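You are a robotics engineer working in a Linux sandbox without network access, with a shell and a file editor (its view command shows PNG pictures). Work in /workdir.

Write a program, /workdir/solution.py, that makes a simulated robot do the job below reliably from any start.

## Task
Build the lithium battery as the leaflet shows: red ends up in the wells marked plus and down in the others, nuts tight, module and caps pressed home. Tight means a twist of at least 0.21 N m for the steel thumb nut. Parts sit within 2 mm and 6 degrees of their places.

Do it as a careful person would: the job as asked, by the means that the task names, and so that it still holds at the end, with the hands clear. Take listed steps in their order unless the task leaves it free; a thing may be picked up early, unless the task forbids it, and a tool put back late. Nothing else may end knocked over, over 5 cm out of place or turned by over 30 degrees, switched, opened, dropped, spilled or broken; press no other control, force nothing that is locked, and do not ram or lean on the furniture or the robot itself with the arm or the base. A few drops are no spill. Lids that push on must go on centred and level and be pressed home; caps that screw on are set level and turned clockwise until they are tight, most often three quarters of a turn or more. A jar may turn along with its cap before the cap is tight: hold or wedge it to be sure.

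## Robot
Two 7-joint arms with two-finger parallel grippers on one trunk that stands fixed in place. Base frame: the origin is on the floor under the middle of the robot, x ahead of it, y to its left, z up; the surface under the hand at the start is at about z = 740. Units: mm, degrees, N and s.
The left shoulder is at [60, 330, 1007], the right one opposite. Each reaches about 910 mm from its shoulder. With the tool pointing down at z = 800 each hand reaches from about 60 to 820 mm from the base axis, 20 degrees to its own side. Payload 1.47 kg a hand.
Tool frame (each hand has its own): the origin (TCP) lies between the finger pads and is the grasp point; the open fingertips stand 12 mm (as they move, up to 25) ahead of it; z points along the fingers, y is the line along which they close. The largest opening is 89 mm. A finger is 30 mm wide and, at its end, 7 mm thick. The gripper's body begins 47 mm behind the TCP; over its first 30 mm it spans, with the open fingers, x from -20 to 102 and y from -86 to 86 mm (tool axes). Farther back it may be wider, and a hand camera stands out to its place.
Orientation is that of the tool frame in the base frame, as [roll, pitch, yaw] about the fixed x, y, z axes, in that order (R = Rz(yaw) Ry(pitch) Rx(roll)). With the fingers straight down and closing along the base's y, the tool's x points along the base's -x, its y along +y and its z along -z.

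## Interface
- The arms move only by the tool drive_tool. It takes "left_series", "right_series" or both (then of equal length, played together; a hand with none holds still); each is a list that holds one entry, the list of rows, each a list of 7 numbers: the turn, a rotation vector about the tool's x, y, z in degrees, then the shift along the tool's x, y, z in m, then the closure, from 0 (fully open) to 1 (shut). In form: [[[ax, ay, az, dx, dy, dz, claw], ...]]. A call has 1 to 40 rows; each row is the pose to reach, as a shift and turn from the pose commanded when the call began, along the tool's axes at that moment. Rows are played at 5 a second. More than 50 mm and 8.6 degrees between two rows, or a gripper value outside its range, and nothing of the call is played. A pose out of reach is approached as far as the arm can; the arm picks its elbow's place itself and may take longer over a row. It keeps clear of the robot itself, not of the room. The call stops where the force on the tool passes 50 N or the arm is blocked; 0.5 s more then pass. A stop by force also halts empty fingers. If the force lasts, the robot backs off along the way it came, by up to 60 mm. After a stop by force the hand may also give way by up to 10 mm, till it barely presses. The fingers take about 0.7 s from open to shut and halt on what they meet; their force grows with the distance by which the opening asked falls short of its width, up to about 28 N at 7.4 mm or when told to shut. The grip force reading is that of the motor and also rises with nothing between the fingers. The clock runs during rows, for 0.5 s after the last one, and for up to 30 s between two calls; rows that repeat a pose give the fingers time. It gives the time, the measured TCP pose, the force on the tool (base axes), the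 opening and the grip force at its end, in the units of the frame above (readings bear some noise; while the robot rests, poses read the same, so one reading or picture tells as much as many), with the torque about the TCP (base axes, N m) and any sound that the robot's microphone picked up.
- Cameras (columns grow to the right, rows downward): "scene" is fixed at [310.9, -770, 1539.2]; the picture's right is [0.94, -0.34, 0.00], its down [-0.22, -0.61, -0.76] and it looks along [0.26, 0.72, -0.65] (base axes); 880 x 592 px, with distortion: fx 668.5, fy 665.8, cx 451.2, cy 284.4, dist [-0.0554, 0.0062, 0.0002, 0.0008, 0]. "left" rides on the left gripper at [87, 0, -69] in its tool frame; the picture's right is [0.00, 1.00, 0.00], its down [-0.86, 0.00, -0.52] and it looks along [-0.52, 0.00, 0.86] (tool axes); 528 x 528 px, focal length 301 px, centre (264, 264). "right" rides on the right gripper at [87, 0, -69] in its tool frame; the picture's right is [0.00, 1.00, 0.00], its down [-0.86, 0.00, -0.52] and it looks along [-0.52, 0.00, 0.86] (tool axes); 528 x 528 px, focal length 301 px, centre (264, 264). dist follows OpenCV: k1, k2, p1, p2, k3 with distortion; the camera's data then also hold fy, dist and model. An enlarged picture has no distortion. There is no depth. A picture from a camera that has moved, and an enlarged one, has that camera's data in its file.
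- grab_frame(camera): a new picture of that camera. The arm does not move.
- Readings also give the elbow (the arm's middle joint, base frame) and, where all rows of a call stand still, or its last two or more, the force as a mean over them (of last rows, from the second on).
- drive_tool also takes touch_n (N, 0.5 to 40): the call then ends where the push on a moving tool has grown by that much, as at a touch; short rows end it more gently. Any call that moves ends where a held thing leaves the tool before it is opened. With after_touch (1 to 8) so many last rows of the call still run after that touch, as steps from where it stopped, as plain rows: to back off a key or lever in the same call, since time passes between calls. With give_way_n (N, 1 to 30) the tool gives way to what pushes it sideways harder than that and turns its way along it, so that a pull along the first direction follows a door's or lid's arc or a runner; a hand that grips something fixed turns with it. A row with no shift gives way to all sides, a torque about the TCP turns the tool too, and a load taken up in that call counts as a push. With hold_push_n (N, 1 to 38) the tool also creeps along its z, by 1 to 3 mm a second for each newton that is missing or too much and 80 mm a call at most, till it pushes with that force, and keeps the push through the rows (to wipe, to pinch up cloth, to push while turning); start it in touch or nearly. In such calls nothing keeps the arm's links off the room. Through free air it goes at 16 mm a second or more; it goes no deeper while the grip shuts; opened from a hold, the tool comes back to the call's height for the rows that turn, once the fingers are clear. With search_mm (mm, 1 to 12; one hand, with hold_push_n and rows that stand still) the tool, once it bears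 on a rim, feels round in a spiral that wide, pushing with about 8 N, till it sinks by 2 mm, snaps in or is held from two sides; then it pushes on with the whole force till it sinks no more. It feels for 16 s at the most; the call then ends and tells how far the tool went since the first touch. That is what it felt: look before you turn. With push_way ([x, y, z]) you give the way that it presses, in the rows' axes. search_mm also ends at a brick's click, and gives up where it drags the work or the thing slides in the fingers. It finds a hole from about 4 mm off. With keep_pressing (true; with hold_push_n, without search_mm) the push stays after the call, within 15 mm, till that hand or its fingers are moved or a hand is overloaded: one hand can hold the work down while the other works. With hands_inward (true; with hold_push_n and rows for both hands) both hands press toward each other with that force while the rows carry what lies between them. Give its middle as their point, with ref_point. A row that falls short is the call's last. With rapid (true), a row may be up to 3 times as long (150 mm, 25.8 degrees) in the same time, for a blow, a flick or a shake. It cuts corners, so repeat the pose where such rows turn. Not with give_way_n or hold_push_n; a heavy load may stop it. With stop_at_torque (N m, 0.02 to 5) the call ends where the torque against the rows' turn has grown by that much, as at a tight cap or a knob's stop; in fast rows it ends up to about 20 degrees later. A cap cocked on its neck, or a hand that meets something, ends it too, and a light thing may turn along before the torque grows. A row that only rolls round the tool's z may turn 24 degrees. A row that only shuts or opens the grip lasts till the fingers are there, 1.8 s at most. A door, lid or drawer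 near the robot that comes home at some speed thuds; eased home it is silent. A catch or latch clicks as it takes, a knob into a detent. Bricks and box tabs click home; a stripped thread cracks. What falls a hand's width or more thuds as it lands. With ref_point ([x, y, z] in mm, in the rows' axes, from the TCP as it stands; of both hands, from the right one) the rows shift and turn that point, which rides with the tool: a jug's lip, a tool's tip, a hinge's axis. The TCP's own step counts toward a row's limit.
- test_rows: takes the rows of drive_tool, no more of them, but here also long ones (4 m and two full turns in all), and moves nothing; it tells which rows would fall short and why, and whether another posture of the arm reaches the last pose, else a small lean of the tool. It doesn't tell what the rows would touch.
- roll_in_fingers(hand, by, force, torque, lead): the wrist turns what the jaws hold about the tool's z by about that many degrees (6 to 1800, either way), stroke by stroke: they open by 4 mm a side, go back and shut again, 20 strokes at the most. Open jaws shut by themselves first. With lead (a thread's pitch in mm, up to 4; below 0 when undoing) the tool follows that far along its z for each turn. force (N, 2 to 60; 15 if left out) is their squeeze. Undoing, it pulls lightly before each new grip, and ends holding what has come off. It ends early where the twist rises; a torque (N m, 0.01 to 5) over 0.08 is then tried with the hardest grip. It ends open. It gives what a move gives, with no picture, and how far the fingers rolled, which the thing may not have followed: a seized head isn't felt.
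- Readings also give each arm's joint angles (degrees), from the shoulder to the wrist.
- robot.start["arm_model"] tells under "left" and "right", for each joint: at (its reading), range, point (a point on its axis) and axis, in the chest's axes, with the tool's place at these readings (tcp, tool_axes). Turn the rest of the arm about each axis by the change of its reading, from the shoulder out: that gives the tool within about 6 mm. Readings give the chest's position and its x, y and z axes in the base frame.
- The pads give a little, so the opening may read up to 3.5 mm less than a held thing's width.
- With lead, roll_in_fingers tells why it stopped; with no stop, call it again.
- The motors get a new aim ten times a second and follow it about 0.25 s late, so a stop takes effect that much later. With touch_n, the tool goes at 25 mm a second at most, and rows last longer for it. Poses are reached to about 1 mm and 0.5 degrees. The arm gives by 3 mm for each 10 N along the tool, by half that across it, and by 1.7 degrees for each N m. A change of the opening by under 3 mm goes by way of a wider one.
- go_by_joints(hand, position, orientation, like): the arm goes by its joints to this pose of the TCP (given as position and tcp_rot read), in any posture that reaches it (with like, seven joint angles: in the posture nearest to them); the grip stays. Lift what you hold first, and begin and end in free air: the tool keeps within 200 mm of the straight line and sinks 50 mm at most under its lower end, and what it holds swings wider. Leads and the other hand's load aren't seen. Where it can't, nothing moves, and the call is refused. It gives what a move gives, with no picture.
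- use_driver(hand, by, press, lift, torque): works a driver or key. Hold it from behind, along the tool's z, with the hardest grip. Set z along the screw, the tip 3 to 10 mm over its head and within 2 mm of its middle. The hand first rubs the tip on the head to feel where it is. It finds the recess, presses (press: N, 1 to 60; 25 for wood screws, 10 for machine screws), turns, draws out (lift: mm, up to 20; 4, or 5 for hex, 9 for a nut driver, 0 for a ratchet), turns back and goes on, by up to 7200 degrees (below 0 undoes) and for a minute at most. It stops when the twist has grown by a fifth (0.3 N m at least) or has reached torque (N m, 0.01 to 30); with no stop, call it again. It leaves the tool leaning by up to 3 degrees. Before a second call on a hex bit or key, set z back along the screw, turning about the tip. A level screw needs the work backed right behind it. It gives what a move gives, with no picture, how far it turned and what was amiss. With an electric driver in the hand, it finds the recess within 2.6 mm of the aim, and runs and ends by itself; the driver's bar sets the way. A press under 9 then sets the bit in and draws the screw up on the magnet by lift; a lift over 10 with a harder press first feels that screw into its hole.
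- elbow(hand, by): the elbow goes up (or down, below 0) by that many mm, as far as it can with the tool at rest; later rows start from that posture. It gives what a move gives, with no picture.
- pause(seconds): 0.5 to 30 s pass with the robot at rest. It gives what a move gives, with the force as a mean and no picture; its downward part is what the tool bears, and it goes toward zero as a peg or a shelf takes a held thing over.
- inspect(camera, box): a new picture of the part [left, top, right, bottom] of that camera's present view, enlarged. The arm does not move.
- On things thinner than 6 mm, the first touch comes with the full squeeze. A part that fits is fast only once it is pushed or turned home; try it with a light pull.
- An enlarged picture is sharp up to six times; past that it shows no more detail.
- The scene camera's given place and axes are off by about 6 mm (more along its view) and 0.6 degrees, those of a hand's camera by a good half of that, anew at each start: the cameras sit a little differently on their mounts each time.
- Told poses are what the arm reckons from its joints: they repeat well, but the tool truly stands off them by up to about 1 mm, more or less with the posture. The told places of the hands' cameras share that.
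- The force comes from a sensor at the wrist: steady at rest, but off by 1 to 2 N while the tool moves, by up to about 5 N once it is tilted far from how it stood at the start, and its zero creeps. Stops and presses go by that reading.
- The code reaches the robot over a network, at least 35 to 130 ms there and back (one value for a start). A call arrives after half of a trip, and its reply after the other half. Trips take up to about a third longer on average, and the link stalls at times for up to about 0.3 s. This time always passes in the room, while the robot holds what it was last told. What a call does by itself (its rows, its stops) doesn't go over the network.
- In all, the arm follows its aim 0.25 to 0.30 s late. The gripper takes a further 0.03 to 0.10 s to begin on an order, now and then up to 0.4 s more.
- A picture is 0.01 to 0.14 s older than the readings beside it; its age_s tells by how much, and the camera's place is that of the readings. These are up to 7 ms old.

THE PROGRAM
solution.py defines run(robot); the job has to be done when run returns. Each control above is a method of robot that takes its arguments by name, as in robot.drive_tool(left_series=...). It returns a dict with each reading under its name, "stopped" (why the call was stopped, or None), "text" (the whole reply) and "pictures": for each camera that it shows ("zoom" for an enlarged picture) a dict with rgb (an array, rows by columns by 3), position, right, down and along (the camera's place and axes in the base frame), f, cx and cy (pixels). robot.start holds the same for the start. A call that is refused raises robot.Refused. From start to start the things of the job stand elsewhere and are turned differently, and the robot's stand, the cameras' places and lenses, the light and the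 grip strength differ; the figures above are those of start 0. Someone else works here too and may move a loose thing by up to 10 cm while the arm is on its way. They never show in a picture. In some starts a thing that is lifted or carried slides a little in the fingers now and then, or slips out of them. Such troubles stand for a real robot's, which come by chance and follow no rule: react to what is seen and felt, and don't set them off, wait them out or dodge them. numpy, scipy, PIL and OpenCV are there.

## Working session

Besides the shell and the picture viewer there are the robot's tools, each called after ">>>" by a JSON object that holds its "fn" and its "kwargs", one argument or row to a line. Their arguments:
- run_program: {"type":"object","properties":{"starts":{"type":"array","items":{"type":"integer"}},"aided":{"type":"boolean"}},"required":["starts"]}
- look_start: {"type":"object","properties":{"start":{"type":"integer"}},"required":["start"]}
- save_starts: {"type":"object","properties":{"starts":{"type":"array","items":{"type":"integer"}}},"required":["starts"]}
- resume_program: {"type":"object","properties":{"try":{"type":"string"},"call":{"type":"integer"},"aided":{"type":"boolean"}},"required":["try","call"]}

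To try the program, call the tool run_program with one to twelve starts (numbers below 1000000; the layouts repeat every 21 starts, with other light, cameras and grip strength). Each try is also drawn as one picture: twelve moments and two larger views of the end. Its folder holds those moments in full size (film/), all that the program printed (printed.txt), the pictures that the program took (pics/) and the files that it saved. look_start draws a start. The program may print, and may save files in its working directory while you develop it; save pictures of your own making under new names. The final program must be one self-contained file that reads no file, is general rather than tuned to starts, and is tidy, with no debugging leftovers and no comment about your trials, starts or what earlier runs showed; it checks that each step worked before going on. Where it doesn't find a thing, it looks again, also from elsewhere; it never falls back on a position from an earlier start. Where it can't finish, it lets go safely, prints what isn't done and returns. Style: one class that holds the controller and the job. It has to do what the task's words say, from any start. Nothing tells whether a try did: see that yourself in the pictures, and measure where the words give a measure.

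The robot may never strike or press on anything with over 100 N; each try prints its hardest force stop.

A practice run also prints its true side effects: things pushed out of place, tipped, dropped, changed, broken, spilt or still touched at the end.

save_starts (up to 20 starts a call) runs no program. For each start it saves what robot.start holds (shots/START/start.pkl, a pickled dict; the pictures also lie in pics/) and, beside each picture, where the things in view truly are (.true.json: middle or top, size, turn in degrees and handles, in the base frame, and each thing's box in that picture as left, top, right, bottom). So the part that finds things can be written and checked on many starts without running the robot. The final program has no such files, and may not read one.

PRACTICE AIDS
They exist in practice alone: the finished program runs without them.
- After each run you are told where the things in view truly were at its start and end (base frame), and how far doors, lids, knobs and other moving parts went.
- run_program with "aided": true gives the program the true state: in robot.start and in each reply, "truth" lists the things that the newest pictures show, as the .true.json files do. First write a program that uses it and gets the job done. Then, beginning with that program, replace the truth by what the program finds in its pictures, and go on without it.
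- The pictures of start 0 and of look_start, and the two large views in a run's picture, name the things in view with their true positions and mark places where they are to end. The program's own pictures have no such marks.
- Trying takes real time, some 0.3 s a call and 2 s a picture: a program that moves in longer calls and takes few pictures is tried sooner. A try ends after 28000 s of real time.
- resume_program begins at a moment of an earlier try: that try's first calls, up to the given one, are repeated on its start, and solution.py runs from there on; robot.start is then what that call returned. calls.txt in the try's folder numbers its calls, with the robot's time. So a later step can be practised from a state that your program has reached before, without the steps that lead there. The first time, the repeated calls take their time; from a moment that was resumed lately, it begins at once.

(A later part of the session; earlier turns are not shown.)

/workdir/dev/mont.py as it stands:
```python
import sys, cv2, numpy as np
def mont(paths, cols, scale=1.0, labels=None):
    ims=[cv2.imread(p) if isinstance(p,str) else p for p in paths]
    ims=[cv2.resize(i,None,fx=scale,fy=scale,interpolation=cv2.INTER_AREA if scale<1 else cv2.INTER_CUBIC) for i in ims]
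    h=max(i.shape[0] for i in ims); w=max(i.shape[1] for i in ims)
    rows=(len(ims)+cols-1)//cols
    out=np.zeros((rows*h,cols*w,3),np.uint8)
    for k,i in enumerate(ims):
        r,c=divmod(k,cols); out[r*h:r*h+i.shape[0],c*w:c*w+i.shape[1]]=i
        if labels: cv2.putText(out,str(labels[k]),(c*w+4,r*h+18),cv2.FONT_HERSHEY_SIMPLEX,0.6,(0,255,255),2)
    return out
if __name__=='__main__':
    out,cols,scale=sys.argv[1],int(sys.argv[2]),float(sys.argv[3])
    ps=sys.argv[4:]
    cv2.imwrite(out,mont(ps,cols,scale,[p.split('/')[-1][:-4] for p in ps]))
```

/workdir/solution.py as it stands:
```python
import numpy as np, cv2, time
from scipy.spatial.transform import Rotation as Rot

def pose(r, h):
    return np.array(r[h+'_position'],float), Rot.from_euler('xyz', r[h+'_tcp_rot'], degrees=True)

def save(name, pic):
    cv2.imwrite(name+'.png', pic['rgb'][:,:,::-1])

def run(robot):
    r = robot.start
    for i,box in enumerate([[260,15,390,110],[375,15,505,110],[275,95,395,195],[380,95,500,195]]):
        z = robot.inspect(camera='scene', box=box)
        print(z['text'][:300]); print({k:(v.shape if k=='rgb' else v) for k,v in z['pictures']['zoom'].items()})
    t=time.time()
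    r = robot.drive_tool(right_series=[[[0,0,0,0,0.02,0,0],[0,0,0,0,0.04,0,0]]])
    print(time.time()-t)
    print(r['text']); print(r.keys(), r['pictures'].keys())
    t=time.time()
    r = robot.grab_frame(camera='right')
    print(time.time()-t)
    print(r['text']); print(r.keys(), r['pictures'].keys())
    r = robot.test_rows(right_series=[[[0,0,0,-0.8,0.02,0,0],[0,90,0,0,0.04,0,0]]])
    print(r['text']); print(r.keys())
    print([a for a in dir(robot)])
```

```bash
cd /workdir && ls -R runs/003_start2 | head -40; cat runs/003_start2/calls.txt; python3 dev/mont.py view/a.png 2 1 runs/003_start2/pics/*zoom*.png
```

```text
runs/003_start2:
calls.txt
film
film.png
pics
printed.txt
solution.py

runs/003_start2/film:
00_0s.png
01_0s.png
02_0s.png
03_0s.png
04_0s.png
05_0s.png
06_2s.png
07_2s.png
08_2s.png
09_2s.png
10_2s.png
11_2s.png

runs/003_start2/pics:
000_left.json
000_left.png
000_right.json
000_right.png
000_scene.json
000_scene.png
001_zoom.json
001_zoom.png
002_zoom.json
002_zoom.png
003_zoom.json
003_zoom.png
004_zoom.json
004_zoom.png
006_right.json
006_right.png
1 0.1 s inspect
2 0.2 s inspect
3 0.3 s inspect
4 0.4 s inspect
5 1.5 s drive_tool
6 1.6 s grab_frame
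7 1.7 s test_rows
```

View /workdir/view/a.png

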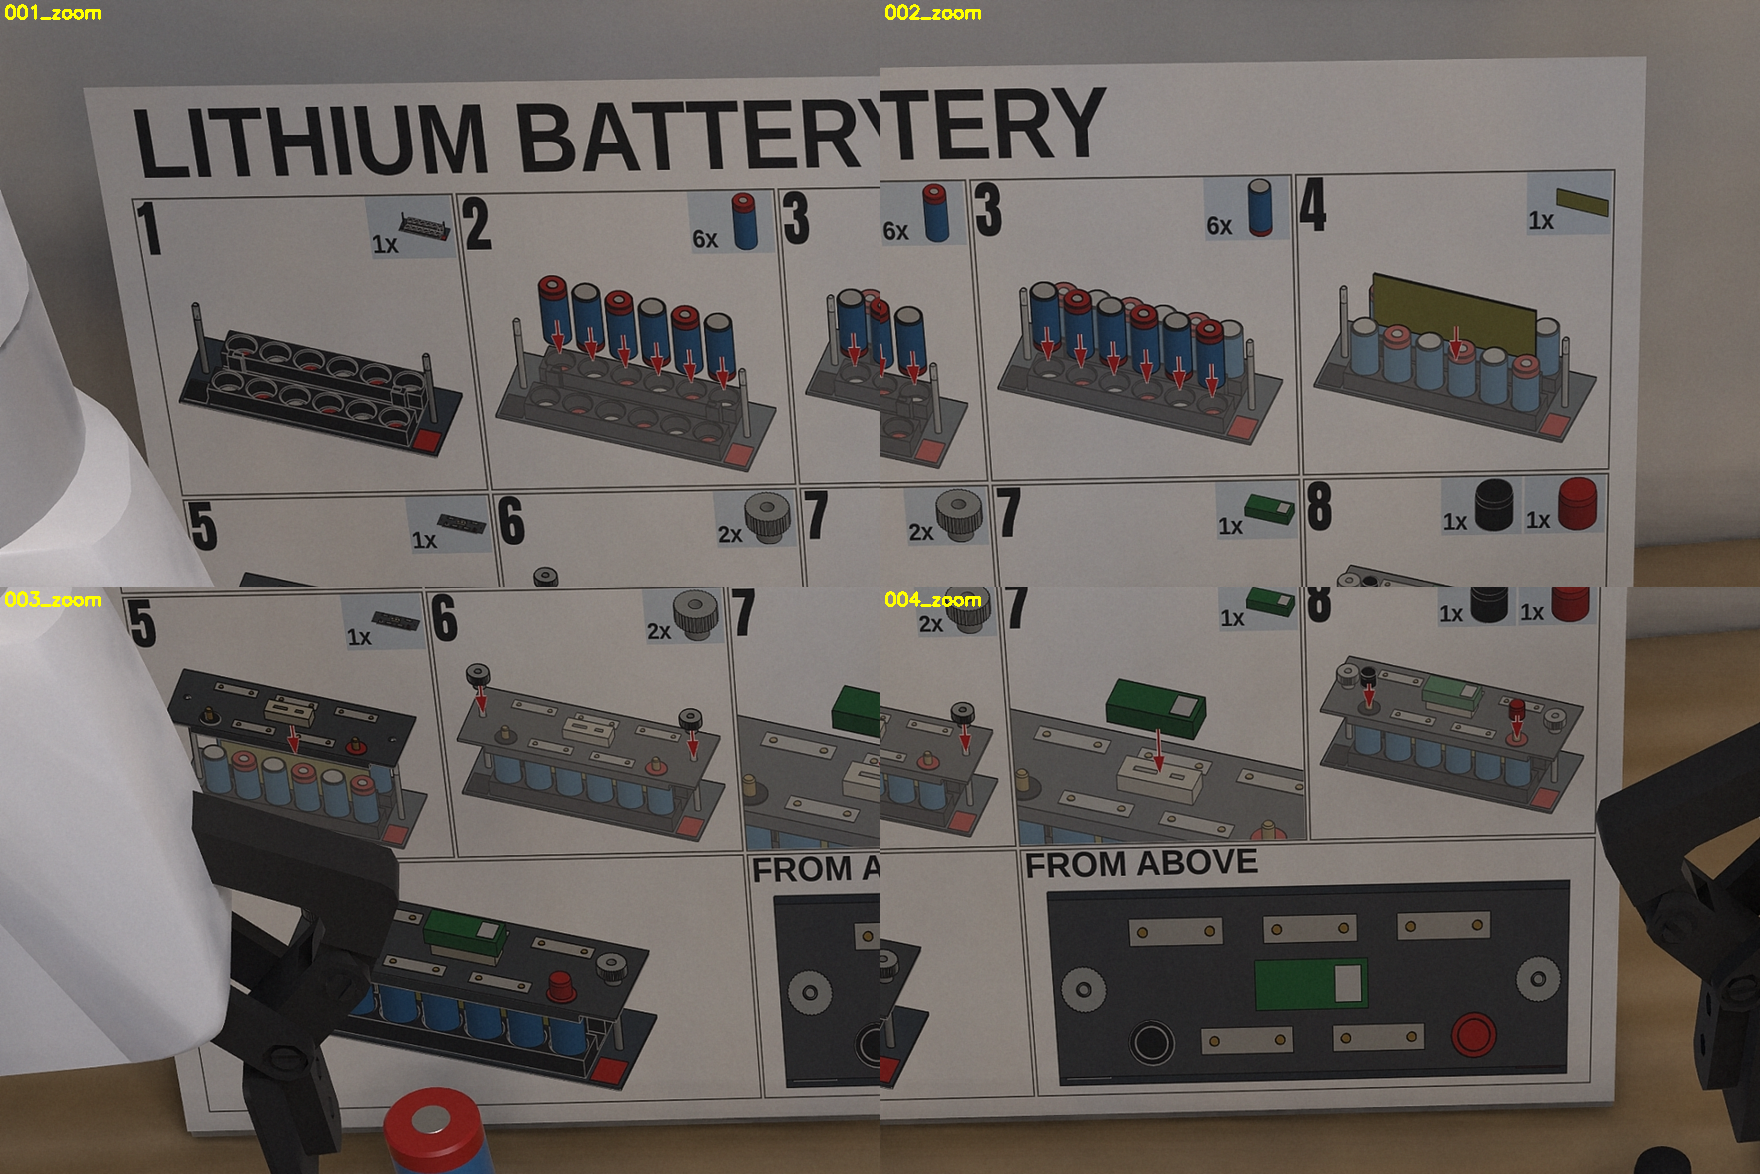

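```bash
cd /workdir
cat > dev/base.py <<'E'
import numpy as np, cv2, time, pickle
from scipy.spatial.transform import Rotation as Rot

def down(yaw=0.0, tilt=0.0):
    """yaw 0: camera toward the robot. tilt>0: camera side goes up."""
    return Rot.from_euler('z', yaw, degrees=True) * Rot.from_euler('y', 180, degrees=True) * Rot.from_euler('y', tilt, degrees=True)

class Dev:
    def __init__(s, robot):
        s.robot=robot; s.r=dict(robot.start); s.claw={'left':0,'right':0}; s.log=[]
    def pose(s,h):
        return np.array(s.r[h+'_position'],float), Rot.from_euler('xyz', s.r[h+'_tcp_rot'], degrees=True)
    def rows(s,h,pts,step=45,astep=8):
        p0,R0=s.pose(h); rows=[]; p,R=p0,R0
        for q,Q in pts:
            q=np.array(q,float); rv=(R.inv()*Q).as_rotvec()
            n=max(1,int(np.ceil(max(np.linalg.norm(q-p)/step,np.degrees(np.linalg.norm(rv))/astep))))
            for k in range(1,n+1):
                Rk=R*Rot.from_rotvec(rv*k/n); pk=p+(q-p)*k/n
                rows.append(list((R0.inv()*Rk).as_rotvec(degrees=True))+list(R0.inv().apply(pk-p0)/1000)+[s.claw[h]])
            p,R=q,Q
        return [[float(v) for v in r] for r in rows]
    def drive(s,h,rows,**k):
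        r=s.robot.drive_tool(**{h+'_series':[rows]},**k); s.r.update(r); return r
    def go(s,h,p,R=None,step=45,**k):
        if R is None: R=s.pose(h)[1]
        r=s.drive(h,s.rows(h,[(p,R)],step),**k)
        q,Q=s.pose(h)
        print('go',h,np.round(p,1),'err',np.round(q-p,1),np.round((Q*R.inv()).as_rotvec(degrees=True),2),'F',r[h+'_ft_force'],r['stopped'] or '')
        return r
    def grip(s,h,c):
        s.claw[h]=c; r=s.drive(h,[[0,0,0,0,0,0,c]]); print('grip',c,r[h+'_finger_gap'],r[h+'_finger_force'],r['time_s']); return r
    def keep(s,name,pic,h):
        d=dict(pic); d['name']=name; d['hand']=h; d['tcp']={k:(s.r[k+'_position'],s.r[k+'_tcp_rot']) for k in ('left','right')}
        cv2.imwrite(name+'.png',pic['rgb'][:,:,::-1]); d.pop('rgb'); s.log.append(d); pickle.dump(s.log,open('log.pkl','wb'))
        return pic
    def frame(s,h,name):
        return s.keep(name,s.robot.grab_frame(camera=h)['pictures'][h],h)
    def zoom(s,h,P,half,name):
        p,R=s.pose(h); c=p+R.apply([87,0,-69])
        ax=R.apply([[0,1,0],[-.8557,0,-.5174],[-.5174,0,.8557]]); v=ax@(np.array(P)-c)
        u=264+300.6*v[:2]/v[2]; w=300.6*half/v[2]
        box=[int(max(0,u[0]-w)),int(max(0,u[1]-w)),int(min(528,u[0]+w)),int(min(528,u[1]+w))]
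        z=s.robot.inspect(camera=h,box=box); print(name,box,z['text'],z['pictures']['zoom']['rgb'].shape)
        return s.keep(name,z['pictures']['zoom'],h)
E
cat > dev/p1.py <<'E'
def run(robot):
    d=Dev(robot); h='right'
    d.go('left',[420,300,1030],down())
    # holder
    for i,(y,yaw) in enumerate([(-39,0)]):
        d.go(h,[585+87,y,930],down(yaw)); d.go(h,[585+87,y,930],down(yaw))
        d.frame(h,'hold_full'); d.zoom(h,[585,-39,760],170,'hold_top')
        d.zoom(h,[585,-140,760],60,'hold_topR'); d.zoom(h,[585,60,760],60,'hold_topL')
    d.go(h,[500,-140,880],down(0)); d.zoom(h,[585,-150,780],70,'hold_sideR')
    d.go(h,[500,60,880],down(0)); d.zoom(h,[585,70,780],70,'hold_sideL')
    d.go(h,[439+87,-56,930],down(0)); d.zoom(h,[439,-56,760],170,'lid_top');d.zoom(h,[439,-56,770],50,'lid_conn')
    d.go(h,[400,-130,840],down(0)); d.zoom(h,[460,-130,760],70,'lid_side')
    d.go(h,[640,-330,900],down(0)); d.zoom(h,[734,-381,751],40,'nut_a'); d.zoom(h,[701,-282,751],40,'nut_b'); d.zoom(h,[710,-175,751],40,'cap_r'); d.frame(h,'f2')
    d.go(h,[420,-330,860],down(0)); d.frame(h,'f3')
E
cat dev/base.py dev/p1.py > solution.py
```

```text
(no output)
```

>>> {"fn": "run_program", "kwargs": {
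  "starts": [0]
}}

```text
start 0: the program ran to its end; ended at 18 s after 23 calls; force stops 0; side effects: none; picture: runs/004_start0/film.png
truly, at the start (base frame, mm): lithium cell middle [317.0, 301.0, 775.0], turned 61.0 degrees; lithium cell middle [598.0, 340.0, 775.0], turned -16.0 degrees; lithium cell middle [415.0, 162.0, 786.0], turned 25.0 degrees; lithium cell middle [481.0, 286.0, 786.0], turned -166.0 degrees; lithium cell middle [669.0, 363.0, 775.0], turned -80.0 degrees; lithium cell middle [481.0, 162.0, 786.0], turned 51.0 degrees; lithium cell middle [539.0, 372.0, 756.0], turned 179.0 degrees; lithium cell middle [547.0, 224.0, 786.0], turned 44.0 degrees; lithium cell middle [547.0, 162.0, 786.0], turned -51.0 degrees; lithium cell middle [741.0, 247.0, 756.0], turned -91.0 degrees; lithium cell middle [613.0, 224.0, 786.0], turned -3.0 degrees; lithium cell middle [747.0, 200.0, 756.0], turned -90.0 degrees; cell divider middle [520.0, -239.0, 784.0], turned 0.0 degrees; contact lid middle [439.0, -56.0, 765.0], turned 96.0 degrees; steel thumb nut middle [734.0, -381.0, 751.0], turned -111.0 degrees; steel thumb nut middle [701.0, -282.0, 751.0], turned 64.0 degrees
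truly, at the end (base frame, mm): lithium cell middle [317.0, 301.0, 775.0], turned 61.0 degrees; lithium cell middle [598.0, 340.0, 775.0], turned -16.0 degrees; lithium cell middle [415.0, 162.0, 786.0], turned 25.0 degrees; lithium cell middle [481.0, 286.0, 786.0], turned -166.0 degrees; lithium cell middle [669.0, 363.0, 775.0], turned -80.0 degrees; lithium cell middle [481.0, 162.0, 786.0], turned 51.0 degrees; lithium cell middle [539.0, 372.0, 756.0], turned 179.0 degrees; lithium cell middle [547.0, 224.0, 786.0], turned 44.0 degrees; lithium cell middle [547.0, 162.0, 786.0], turned -51.0 degrees; lithium cell middle [741.0, 247.0, 756.0], turned -91.0 degrees; lithium cell middle [613.0, 224.0, 786.0], turned -3.0 degrees; lithium cell middle [747.0, 200.0, 756.0], turned -90.0 degrees; cell divider middle [520.0, -239.0, 784.0], turned 0.0 degrees; contact lid middle [439.0, -56.0, 765.0], turned 96.0 degrees; steel thumb nut middle [734.0, -381.0, 751.0], turned -111.0 degrees; steel thumb nut middle [701.0, -282.0, 751.0], turned 64.0 degrees
go left [ 420  300 1030] err [-0.6 -7.4  0.5] [0.  0.  0.1] F [0.0, 0.1, 0.1] stopped in row 3 (left hand): the arm was blocked (forearm on something outside); the commanded pose is now the measured one
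go right [672 -39 930] err [-0.1 -0.2  1.4] [ 0.  0. -0.] F [-0.1, 0.0, 0.1] 
go right [672 -39 930] err [ 0.1 -0.2 -0.6] [ 0.  0. -0.] F [0.1, -0.3, 0.1] 
hold_top [13, 0, 514, 332] 1.05 times; it has an f, cx and cy of its own (528, 528, 3)
hold_topR [26, 0, 203, 170] 2.98 times; it has an f, cx and cy of its own (528, 528, 3)
hold_topL [321, 0, 498, 170] 2.98 times; it has an f, cx and cy of its own (528, 528, 3)
go right [ 500 -140  880] err [-0.6  0.5 -1. ] [ 0.  -0.1 -0. ] F [0.0, -0.1, 0.1] 
hold_sideR [160, 251, 340, 432] 2.92 times; it has an f, cx and cy of its own (528, 528, 3)
go right [500  60 880] err [ 1.  -0.2  0.9] [-0.2  0.  -0.1] F [0.5, -0.3, 0.4] 
hold_sideL [187, 249, 367, 429] 2.93 times; it has an f, cx and cy of its own (528, 528, 3)
go right [526 -56 930] err [-0.9  0.3 -0.5] [0.5 0.1 0.1] F [-0.1, 0.1, 0.0] 
lid_top [12, 0, 511, 333] 1.06 times; it has an f, cx and cy of its own (528, 528, 3)
lid_conn [185, 7, 338, 160] 3.45 times; it has an f, cx and cy of its own (528, 528, 3)
go right [ 400 -130  840] err [ 0.3 -1.3  0.2] [ 0.1 -0.3  0.1] F [-0.2, -0.1, -0.1] 
lid_side [162, 231, 368, 437] 2.56 times; it has an f, cx and cy of its own (528, 528, 3)
go right [ 640 -330  900] err [0.3 1.2 0.3] [-0.4  0.1  0. ] F [0.1, 0.2, 0.1] 
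nut_a [166, 265, 252, 351] 6.14 times; it has an f, cx and cy of its own (528, 528, 3)
nut_b [272, 234, 364, 325] 5.74 times; it has an f, cx and cy of its own (528, 528, 3)
cap_r [393, 243, 483, 333] 5.87 times; it has an f, cx and cy of its own (528, 528, 3)
go right [ 420 -330  860] err [-0.4  0.3  0.2] [ 0.   0.2 -0.2] F [0.3, -0.1, 0.3]
```

```bash
cd /workdir/runs/004_start0 && ls && python3 ../../dev/mont.py ../../view/a.png 3 1 hold_full.png hold_topR.png hold_topL.png hold_sideR.png hold_sideL.png lid_top.png lid_conn.png lid_side.png f3.png
```

```text
calls.txt
cap_r.png
f2.png
f3.png
film
film.png
hold_full.png
hold_sideL.png
hold_sideR.png
hold_top.png
hold_topL.png
hold_topR.png
lid_conn.png
lid_side.png
lid_top.png
log.pkl
nut_a.png
nut_b.png
pics
printed.txt
solution.py
```

View /workdir/view/a.png

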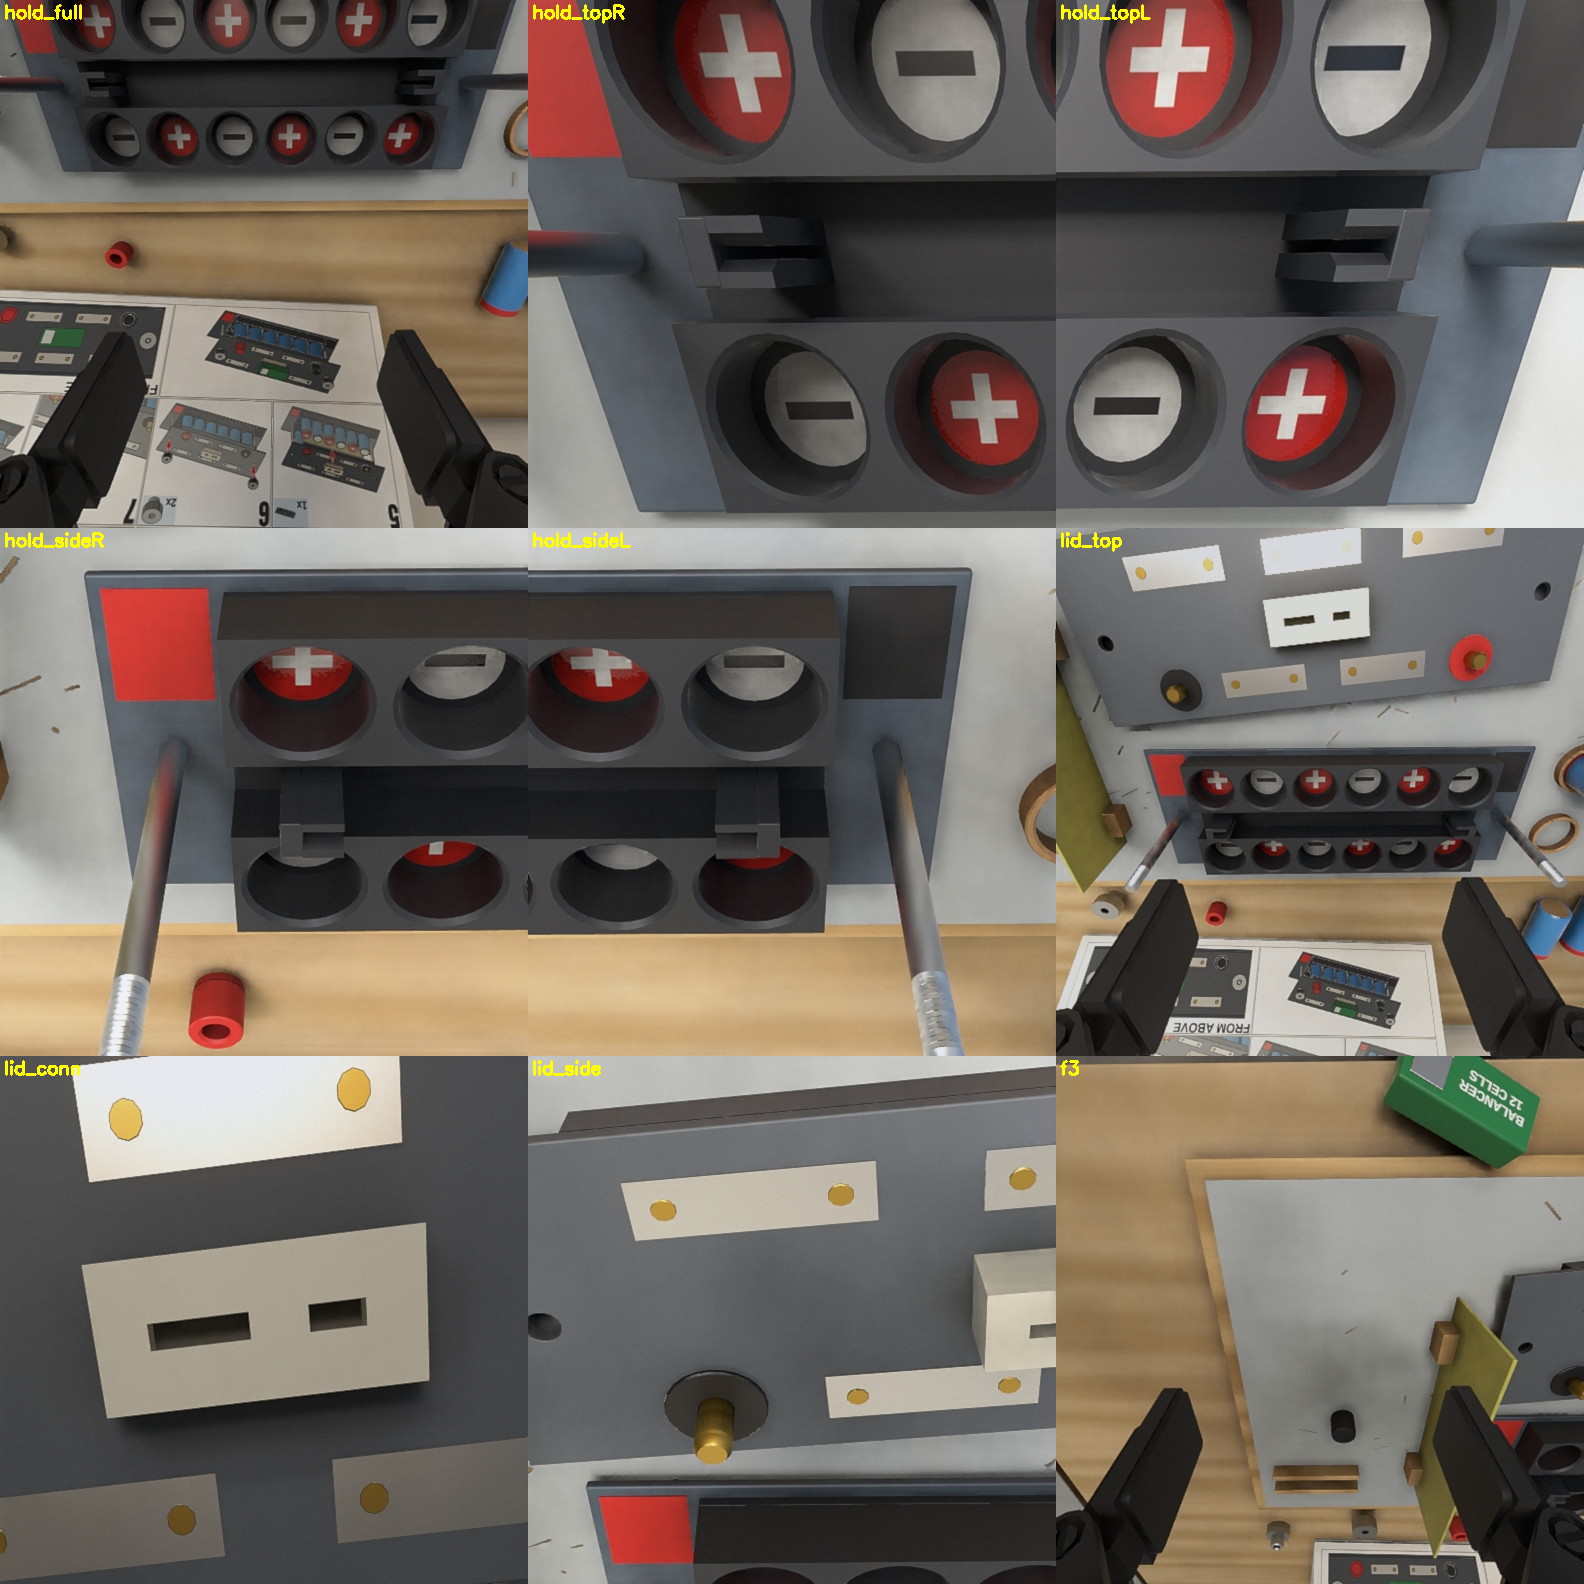

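```bash
cd /workdir && cat > dev/geo.py <<'E'
import numpy as np, cv2, pickle
def ray(pic,uv):
    uv=np.array(uv,float).reshape(-1,2)
    K=np.array([[pic['f'],0,pic['cx']],[0,pic.get('fy',pic['f']),pic['cy']],[0,0,1]])
    n=cv2.undistortPoints(uv[:,None],K,np.array(pic.get('dist',[0,0,0,0,0]),float)).reshape(-1,2)
    return n[:,:1]*pic['right']+n[:,1:]*pic['down']+pic['along']
def onz(pic,uv,z):
    d=ray(pic,uv); return pic['position']+d*((z-pic['position'][2])/d[:,2:])
def tri(obs):
    A=np.zeros((3,3));b=np.zeros(3)
    for pic,uv in obs:
        d=ray(pic,uv)[0]; d/=np.linalg.norm(d); M=np.eye(3)-np.outer(d,d); A+=M; b+=M@pic['position']
    return np.linalg.solve(A,b)
def start(i): return pickle.load(open(f'/workdir/shots/{i}/start.pkl','rb'))
E
python3 - <<'E'
import sys; sys.path.insert(0,'dev')
from geo import *
np.set_printoptions(precision=0,suppress=True)
S=lambda i:start(i)['pictures']['scene']
print('s0 table',onz(S(0),[(225,186),(503,134)],740),'tray',onz(S(0),[(264,250),(362,588),(602,507)],751))
print('s2 table',onz(S(2),[(65,428),(148,134),(648,94),(785,344)],740))
print('s6 table',onz(S(6),[(425,538),(770,428)],740))
print('s15 table',onz(S(15),[(36,410)],740))
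print('s12 table',onz(S(12),[(185,175)],740))
print('s20 table',onz(S(20),[(303,152),(600,120)],740))
print('s21 table',onz(S(21),[(138,238)],740))
# leaflet, layout 0 (starts 0,21,42)
print('leaf foot R',tri([(S(0),(632,452)),(S(21),(686,307)),(S(42),(667,374))]))
print('leaf foot L',tri([(S(0),(522,274)),(S(21),(502,184)),(S(42),(497,218))]))
print('leaf top R',tri([(S(0),(776,298)),(S(21),(790,185)),(S(42),(800,176))]))
print('leaf top L',tri([(S(0),(615,141)),(S(21),(565,49)),(S(42),(584,53))]))
for i,pts in [(1,[(481,235),(652,375)]),(7,[(543,218),(653,335)]),(8,[(531,217),(641,340)]),(13,[(496,216),(622,331)]),(15,[(336,255),(449,124)]),(20,[(580,213),(698,372)]),(10,[(465,226),(584,347)])]:
    print(i,onz(S(i),pts,740).tolist())
E
cat > dev/p2.py <<'E'
def run(robot):
    d=Dev(robot)
    def show(h,t): print('   ',h,'J',d.r[h+'_joint angles'],'elb',d.r[h+'_elbow'],'t',d.r['time_s'],'real %.1f'%(time.time()-t))
    for h,s in (('left',1),('right',-1)):
        t=time.time(); r=robot.elbow(hand=h,by=150); d.r.update(r); print(r['stopped'],r['text'][-100:]); show(h,t)
        for p,yaw in [([450,s*200,1000],-s*60),([450,s*200,1000],-s*120),([450,s*200,1000],180),([450,s*400,1000],180),([330,s*400,900],180),([330,s*400,900],s*100),([330,s*400,900],180),([330,s*400,900],-s*100),([600,-s*50,950],-s*100),([300,s*50,900],180),([300,s*330,1000],180)]:
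            t=time.time(); d.go(h,p,down(yaw)); show(h,t)
E
cat dev/base.py dev/p2.py > solution.py
```

```text
s0 table [[264. 604. 740.]
 [947. 617. 740.]] tray [[ 315.  319.  751.]
 [ 333. -393.  751.]
 [ 656. -394.  751.]]
s2 table [[ 244.  586.  740.]
 [ 958.  607.  740.]
 [ 955. -633.  740.]
 [ 248. -634.  740.]]
s6 table [[ 247. -644.  740.]
 [ 936. -644.  740.]]
s15 table [[1081.  662.  740.]]
s12 table [[311. 601. 740.]]
s20 table [[ 360.  695.  740.]
 [1054.  704.  740.]]
s21 table [[313. 605. 740.]]
leaf foot R [ 742. -339.  770.]
leaf foot L [766.  69. 767.]
leaf top R [ 889. -345. 1018.]
leaf top L [ 910.   62. 1018.]
1 [[779.7022050637568, 118.79574647903337, 740.0], [733.1513736305369, -291.34350154353734, 740.0]]
7 [[901.8741555476572, 196.36492609575657, 740.0], [878.4587306611959, -221.23561462032467, 740.0]]
8 [[668.0365831422102, 139.76390614986826, 740.0], [660.9367045367794, -240.47430455696986, 740.0]]
13 [[875.9491290862688, 260.4525883812846, 740.0], [874.829769134199, -155.21710286620146, 740.0]]
15 [[848.0816923686384, 130.43239277127458, 739.9999999999999], [859.9155655368331, -277.9912793468368, 740.0]]
20 [[842.3027498902042, 315.8408487341818, 740.0], [838.4948754536981, -110.40363762026129, 740.0]]
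10 [[732.3416386585747, 131.60831309583693, 740.0], [762.2450393386335, -261.9170917703399, 740.0]]
```

>>> {"fn": "run_program", "kwargs": {
  "starts": [0]
}}

```text
start 0: the program ran to its end; ended at 44 s after 24 calls; force stops 1, the hardest at 55 N; side effects: none; picture: runs/005_start0/film.png
truly, at the start (base frame, mm): lithium cell middle [317.0, 301.0, 775.0], turned 61.0 degrees; lithium cell middle [598.0, 340.0, 775.0], turned -16.0 degrees; lithium cell middle [415.0, 162.0, 786.0], turned 25.0 degrees; lithium cell middle [481.0, 286.0, 786.0], turned -166.0 degrees; lithium cell middle [669.0, 363.0, 775.0], turned -80.0 degrees; lithium cell middle [481.0, 162.0, 786.0], turned 51.0 degrees; lithium cell middle [539.0, 372.0, 756.0], turned 179.0 degrees; lithium cell middle [547.0, 224.0, 786.0], turned 44.0 degrees; lithium cell middle [547.0, 162.0, 786.0], turned -51.0 degrees; lithium cell middle [741.0, 247.0, 756.0], turned -91.0 degrees; lithium cell middle [613.0, 224.0, 786.0], turned -3.0 degrees; lithium cell middle [747.0, 200.0, 756.0], turned -90.0 degrees; cell divider middle [520.0, -239.0, 784.0], turned 0.0 degrees; contact lid middle [439.0, -56.0, 765.0], turned 96.0 degrees; steel thumb nut middle [734.0, -381.0, 751.0], turned -111.0 degrees; steel thumb nut middle [701.0, -282.0, 751.0], turned 64.0 degrees
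truly, at the end (base frame, mm): lithium cell middle [317.0, 301.0, 775.0], turned 61.0 degrees; lithium cell middle [598.0, 340.0, 775.0], turned -16.0 degrees; lithium cell middle [415.0, 162.0, 786.0], turned 25.0 degrees; lithium cell middle [481.0, 286.0, 786.0], turned -166.0 degrees; lithium cell middle [669.0, 363.0, 775.0], turned -80.0 degrees; lithium cell middle [481.0, 162.0, 786.0], turned 51.0 degrees; lithium cell middle [539.0, 372.0, 756.0], turned 179.0 degrees; lithium cell middle [547.0, 224.0, 786.0], turned 44.0 degrees; lithium cell middle [547.0, 162.0, 786.0], turned -51.0 degrees; lithium cell middle [741.0, 247.0, 756.0], turned -91.0 degrees; lithium cell middle [613.0, 224.0, 786.0], turned -3.0 degrees; lithium cell middle [747.0, 200.0, 756.0], turned -90.0 degrees; cell divider middle [520.0, -239.0, 784.0], turned 0.0 degrees; contact lid middle [439.0, -56.0, 765.0], turned 96.0 degrees; steel thumb nut middle [734.0, -381.0, 751.0], turned -111.0 degrees; steel thumb nut middle [701.0, -282.0, 751.0], turned 64.0 degrees
press of base, trunk or arm so far: 40 N
stops so far: 3
    right J [31.1, -5.4, -1.1, 113.7, -0.1, 71.8, -150.0] elb [82.1, -318.0, 1303.8] t 18.2 real 0.8
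go right [ 450 -200 1000] err [-0.5  1.4 -1. ] [ 0.04 -0.14  0.2 ] F [-0.2, 0.2, 0.3] 
    right J [116.9, -66.5, -63.0, 119.4, -56.0, 99.5, -175.3] elb [218.9, -540.0, 1146.0] t 20.7 real 2.2
go right [ 450 -200 1000] err [-0.1 -1.   0.2] [ -0.12   0.09 -43.6 ] F [0.1, -0.2, 0.0] 
    right J [159.1, -112.4, -28.0, 115.1, -89.5, 154.4, -175.3] elb [338.1, -410.1, 938.0] t 22.7 real 1.9
go right [ 450 -200 1000] err [ 0.3 -0.1  0.2] [-1.600e-01  2.000e-02 -1.036e+02] F [0.1, 0.1, 0.0] 
    right J [159.2, -112.3, -28.1, 115.0, -89.6, 154.3, -175.3] elb [338.9, -410.0, 938.9] t 24.3 real 2.4
go right [ 450 -400 1000] err [  0.3 199.9   0.3] [-1.600e-01  2.000e-02 -1.036e+02] F [0.1, -0.1, 0.1] 
    right J [159.2, -112.3, -28.1, 115.0, -89.6, 154.3, -175.3] elb [338.9, -410.0, 938.9] t 25.2 real 0.8
go right [ 330 -400  900] err [120.3 199.9 100.2] [-1.600e-01  2.000e-02 -1.036e+02] F [0.0, 0.1, -0.1] 
    right J [159.2, -112.3, -28.1, 115.0, -89.6, 154.3, -175.3] elb [338.9, -410.0, 938.9] t 26.0 real 0.9
go right [ 330 -400  900] err [-0.2  0.3 -0.3] [ 0.08 -0.12 -0.  ] F [0.3, 0.1, 0.0] 
    right J [71.5, -98.1, -59.4, 151.5, -66.2, 111.3, -34.6] elb [10.0, -623.1, 992.0] t 31.2 real 5.9
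go right [ 330 -400  900] err [-0.3  0.  -0.7] [ 0.   0.2 -0.2] F [0.0, 0.0, 0.0] 
    right J [63.9, -85.2, -60.4, 152.5, -61.2, 99.0, 40.1] elb [-27.0, -610.1, 1056.8] t 34.0 real 4.8
go right [ 330 -400  900] err [-0.2 -0.7  0.3] [-0.02  0.1   0.  ] F [0.1, -0.2, 0.1] 
    right J [54.8, -71.2, -58.7, 154.0, -54.2, 85.8, 112.8] elb [-58.1, -575.1, 1127.0] t 36.6 real 3.2
go right [600  50 950] err [-0.1 -0.2  0.3] [ 0.43 -0.13  0.4 ] F [0.2, -3.1, -0.1] 
    right J [18.7, 43.9, 29.1, 60.9, -19.8, 79.3, 123.8] elb [275.9, -230.0, 1185.9] t 41.0 real 6.7
go right [300 -50 900] err [282.6  92.6  47.3] [ -1.11   0.85 -75.2 ] F [12.9, 3.8, 0.1] 
    right J [1.1, 55.0, 66.9, 64.3, -48.1, 88.7, 132.3] elb [311.1, -276.9, 1158.1] t 42.7 real 2.7
go right [ 300 -330 1000] err [266.5 347.9 -48.7] [ -4.08   1.69 -73.  ] F [1.2, -0.1, 0.6] stopped in row 3 (right hand): the force on the tool passed its limit at 55 N (the readings are from after the stop) (hand on the other arm); the commanded pose is now the measured one
    right J [-3.5, 52.0, 68.0, 69.8, -45.3, 90.0, 130.1] elb [305.8, -296.2, 1172.3] t 43.7 real 2.3
```

```bash
cd /workdir && head -26 runs/005_start0/printed.txt | cut -c1-260
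```

```text
None chest position: [-0.1, -0.1, 1007.1]
chest axes: [[1.0, 0.0, 0.0], [0.0, 1.0, 0.0], [0.0, 0.0, 1.0]]
    left J [63.0, -23.5, -35.9, 124.8, -14.0, 75.1, -146.8] elb [52.0, 413.0, 1293.2] t 1.4 real 1.0
go left [ 450  200 1000] err [ 0.9 -0.3 -0.9] [ 0.  -0.  -0.2] F [-0.3, 0.7, 0.5] 
    left J [117.0, -66.5, -63.1, 119.1, -56.0, 99.7, -175.4] elb [219.0, 540.0, 1146.2] t 3.8 real 1.8
go left [ 450  200 1000] err [-0.3 -0.2  0.4] [-0.29  0.15 43.5 ] F [-0.1, 0.1, -0.2] 
    left J [157.9, -111.9, -29.1, 115.3, -88.6, 152.9, -175.4] elb [337.0, 415.1, 940.1] t 5.1 real 1.3
go left [ 450  200 1000] err [-0.3 -0.2  0.5] [ -0.11   0.23 103.5 ] F [0.2, -0.1, -0.2] 
    left J [157.9, -111.8, -29.2, 115.2, -88.6, 152.9, -175.4] elb [336.9, 415.0, 941.1] t 6.0 real 1.8
go left [ 450  400 1000] err [  -0.3 -200.2    0.4] [ -0.11   0.23 103.5 ] F [0.2, -0.1, -0.3] 
    left J [157.9, -111.8, -29.1, 115.2, -88.6, 152.9, -175.4] elb [336.9, 415.0, 941.1] t 6.8 real 0.8
go left [330 400 900] err [ 119.7 -200.2  100.4] [ -0.11   0.23 103.5 ] F [0.2, -0.1, -0.5] 
    left J [157.9, -111.8, -29.1, 115.2, -88.6, 152.9, -175.4] elb [336.9, 415.0, 941.1] t 7.6 real 0.8
go left [330 400 900] err [  79.8 -137.1   67. ] [ 4.300e-01  5.000e-02 -1.185e+02] F [-0.1, 0.0, -0.1] stopped in row 10 (left hand): the arm was blocked (upper arm on something outside); the commanded pose is now the measured one
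    left J [124.6, -104.4, -47.2, 129.7, -72.6, 131.9, -123.2] elb [257.8, 549.0, 968.1] t 10.8 real 2.6
go left [330 400 900] err [  74.9 -136.3   61.2] [ 4.000e-01 -1.000e-01  1.524e+02] F [-0.2, 0.1, 0.2] stopped in row 3 (left hand): the arm was blocked; the commanded pose is now the measured one
    left J [124.5, -106.1, -47.2, 130.8, -72.6, 132.7, -131.7] elb [257.1, 548.0, 960.0] t 12.7 real 2.9
go left [330 400 900] err [  70.6 -129.3   57.8] [ 0.43  0.07 67.6 ] F [0.0, 0.2, 0.1] stopped in row 3 (left hand): the arm was blocked (upper arm on something outside); the commanded pose is now the measured one
    left J [122.1, -106.0, -47.9, 132.1, -72.0, 131.9, -137.4] elb [248.0, 555.8, 960.1] t 13.7 real 1.1
go left [600 -50 950] err [-87.1 140.8   4. ] [ 0.21 -0.08 29.7 ] F [-0.2, 0.2, 0.1] 
    left J [155.6, -96.9, -54.9, 101.6, -90.3, 125.8, -175.4] elb [346.1, 412.1, 1001.9] t 15.7 real 2.1
go left [300  50 900] err [212.7  41.3  53.9] [  0.12  -0.23 109.8 ] F [0.0, 0.0, -0.1] 
    left J [155.5, -97.0, -54.9, 101.7, -90.3, 125.8, -175.3] elb [346.0, 412.9, 1001.0] t 16.5 real 0.9
go left [ 300  330 1000] err [ 212.7 -238.7  -46. ] [  0.12  -0.23 109.8 ] F [-0.1, 0.1, 0.0] 
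    left J [155.5, -97.0, -54.9, 101.7, -90.3, 125.8, -175.3] elb [346.0, 412.9, 1001.0] t 17.3 real 1.6
None , [0.0, 1.0, 0.0], [0.0, 0.0, 1.0]]
```

```bash
cd /workdir
cat > dev/kin.py <<'E'
def turn(axis, deg):
    return Rot.from_rotvec(np.asarray(axis, float) * np.radians(deg)).as_matrix()
class Arm:
    def __init__(s, m, chest):
        s.at=np.array(m['at']); s.lim=np.array(m['range']); s.pt=np.array(m['point'])+chest; s.ax=np.array(m['axis']); s.ax/=np.linalg.norm(s.ax,axis=1)[:,None]
        s.tcp=np.array(m['tcp'])+chest; s.R=Rot.from_matrix(np.array(m['tool_axes']).T).as_matrix()
        s.side=np.sign(s.pt[0,1])
    def fk(s,q):
        Rs=Rot.from_rotvec(s.ax*np.radians(q-s.at)[:,None]).as_matrix()
        R=np.eye(3); t=np.zeros(3); P=np.zeros((7,3)); A=np.zeros((7,3))
        for i in range(7):
            P[i]=R@s.pt[i]+t; A[i]=R@s.ax[i]
            R=R@Rs[i]; t=P[i]-R@s.pt[i]
        return R@s.tcp+t,R@s.R,P,A
    def ik(s,p,R,seed=None):
        d=p-s.pt[0]
        q=np.array([-s.side*np.degrees(np.arctan2(d[1],d[0])),10,0,90,0,80,0.]) if seed is None else np.array(seed,float)
        if seed is None:
            E=s.fk(q)[1].T@R; q[6]=np.degrees(np.arctan2(E[1,0]-E[0,1],E[0,0]+E[1,1]))*np.sign(s.ax[6]@s.R[:,2])
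        free=[0,1,3,4,5,6]
        for it in range(40):
            t,Q,P,A=s.fk(q)
            e=np.r_[p-t,200*Rot.from_matrix(R@Q.T).as_rotvec()]
            if np.abs(e).max()<0.05: break
            J=np.c_[np.cross(A,t-P),200*A].T[:,free]
            dq=np.linalg.solve(J.T@J+100*np.eye(6),J.T@e); dq*=min(1,0.4/np.abs(dq).max())
            q[free]+=np.degrees(dq)
        else: return None
        q[6]=(q[6]+180)%360-180
        return q
class Dev2(Dev):
    def __init__(s,robot):
        Dev.__init__(s,robot); s.arm={h:Arm(robot.start['arm_model'][h],np.array([0,0,1007.])) for h in ('left','right')}
    def jgo(s,h,p,R):
        p=np.array(p,float); q=s.arm[h].ik(p,R.as_matrix()); t=time.time(); t0=s.r['time_s']
        try: r=s.robot.go_by_joints(hand=h,position=p.tolist(),orientation=R.as_euler('xyz',degrees=True).tolist(),like=q.tolist())
        except s.robot.Refused as e: print('REFUSED',e,q); return
        s.r.update(r); a,Q=s.pose(h)
        print('jgo',h,p,'err',np.round(a-p,1),np.round((Q*R.inv()).as_rotvec(degrees=True),2),'q',np.round(q),'dq',np.round(np.array(r[h+'_joint angles'])-q,1),'dt %.1f real %.1f'%(r['time_s']-t0,time.time()-t),r['stopped'] or '')
        return r
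    def show(s,h): print('   ',h,'J',s.r[h+'_joint angles'],'t',s.r['time_s'])
np.set_printoptions(suppress=True,precision=2,linewidth=200)
E
cat > dev/p3.py <<'E'
def run(robot):
    d=Dev2(robot)
    r=d.jgo('left',[400,250,1020],down(-90)); print(r['text'][-200:])
    d.jgo('right',[400,-250,1020],down(90))
    d.jgo('right',[400,-250,1020],down(180))
    for p,yaw in [([600,-100,950],180),([300,-400,950],180),([450,-100,950],-90),([450,-100,950],180),([300,-400,950],120)]:
        d.go('right',p,down(yaw)); d.show('right')
    # right hand seen by the left camera
    d.jgo('left',[420,200,1050],down(90,75))
    for name,yaw,c in [('g_side',180,0),('g_front0',100,0),('g_front1',100,0.6),('g_front2',100,1)]:
        d.jgo('right',[420,-130,1000],down(yaw-(10 if yaw==100 else 0)))
        d.grip('right',c)
        d.zoom('left',[420,-130,1060],130,name)
E
cat dev/base.py dev/kin.py dev/p3.py > solution.py; python3 - <<'E'
import sys,pickle; sys.path.insert(0,'.')
from solution import *
st=pickle.load(open('shots/0/start.pkl','rb'))
A={h:Arm(st['arm_model'][h],np.array([0,0,1007.])) for h in ('left','right')}
for h,p,R in [('left',[400,250,1020],down(-90)),('right',[400,-250,1020],down(90)),('right',[400,-250,1020],down(180)),('left',[420,200,1050],down(90,75)),('left',[420,200,1050],down(90,60))]:
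    t=time.time(); print(A[h].ik(np.array(p,float),R.as_matrix()),time.time()-t, R.as_matrix()[:,2],R.as_matrix()[:,0])
E
```

```text
[ 13.23 -25.09   0.   132.39   0.    72.69 103.23] 0.0012340545654296875 [ 0. -0. -1.] [-0.  1. -0.]
[ 13.22 -25.08   0.   132.38   0.    72.7  103.23] 0.0008404254913330078 [ 0.  0. -1.] [-0. -1. -0.]
[ 13.24 -25.07   0.   132.37   0.    72.7   13.24] 0.0007531642913818359 [-0.  0. -1.] [ 1. -0. -0.]
[ -17.59  -10.89    0.    137.76   67.46   94.48 -130.1 ] 0.0009942054748535156 [-0.   -0.97 -0.26] [-0.   -0.26  0.97]
[ -12.33  -17.17    0.    135.71   58.06   85.61 -120.6 ] 0.0008461475372314453 [-0.   -0.87 -0.5 ] [-0.   -0.5   0.87]
```

```bash
cd /workdir && sed -i "s/d.jgo('left',\[420,200,1050\],down(90,75))/d.jgo('left',[420,200,1050],down(180)); d.jgo('left',[420,150,1000],down(90,100))/" dev/p3.py && cat dev/base.py dev/kin.py dev/p3.py > solution.py
```

```text
(no output)
```

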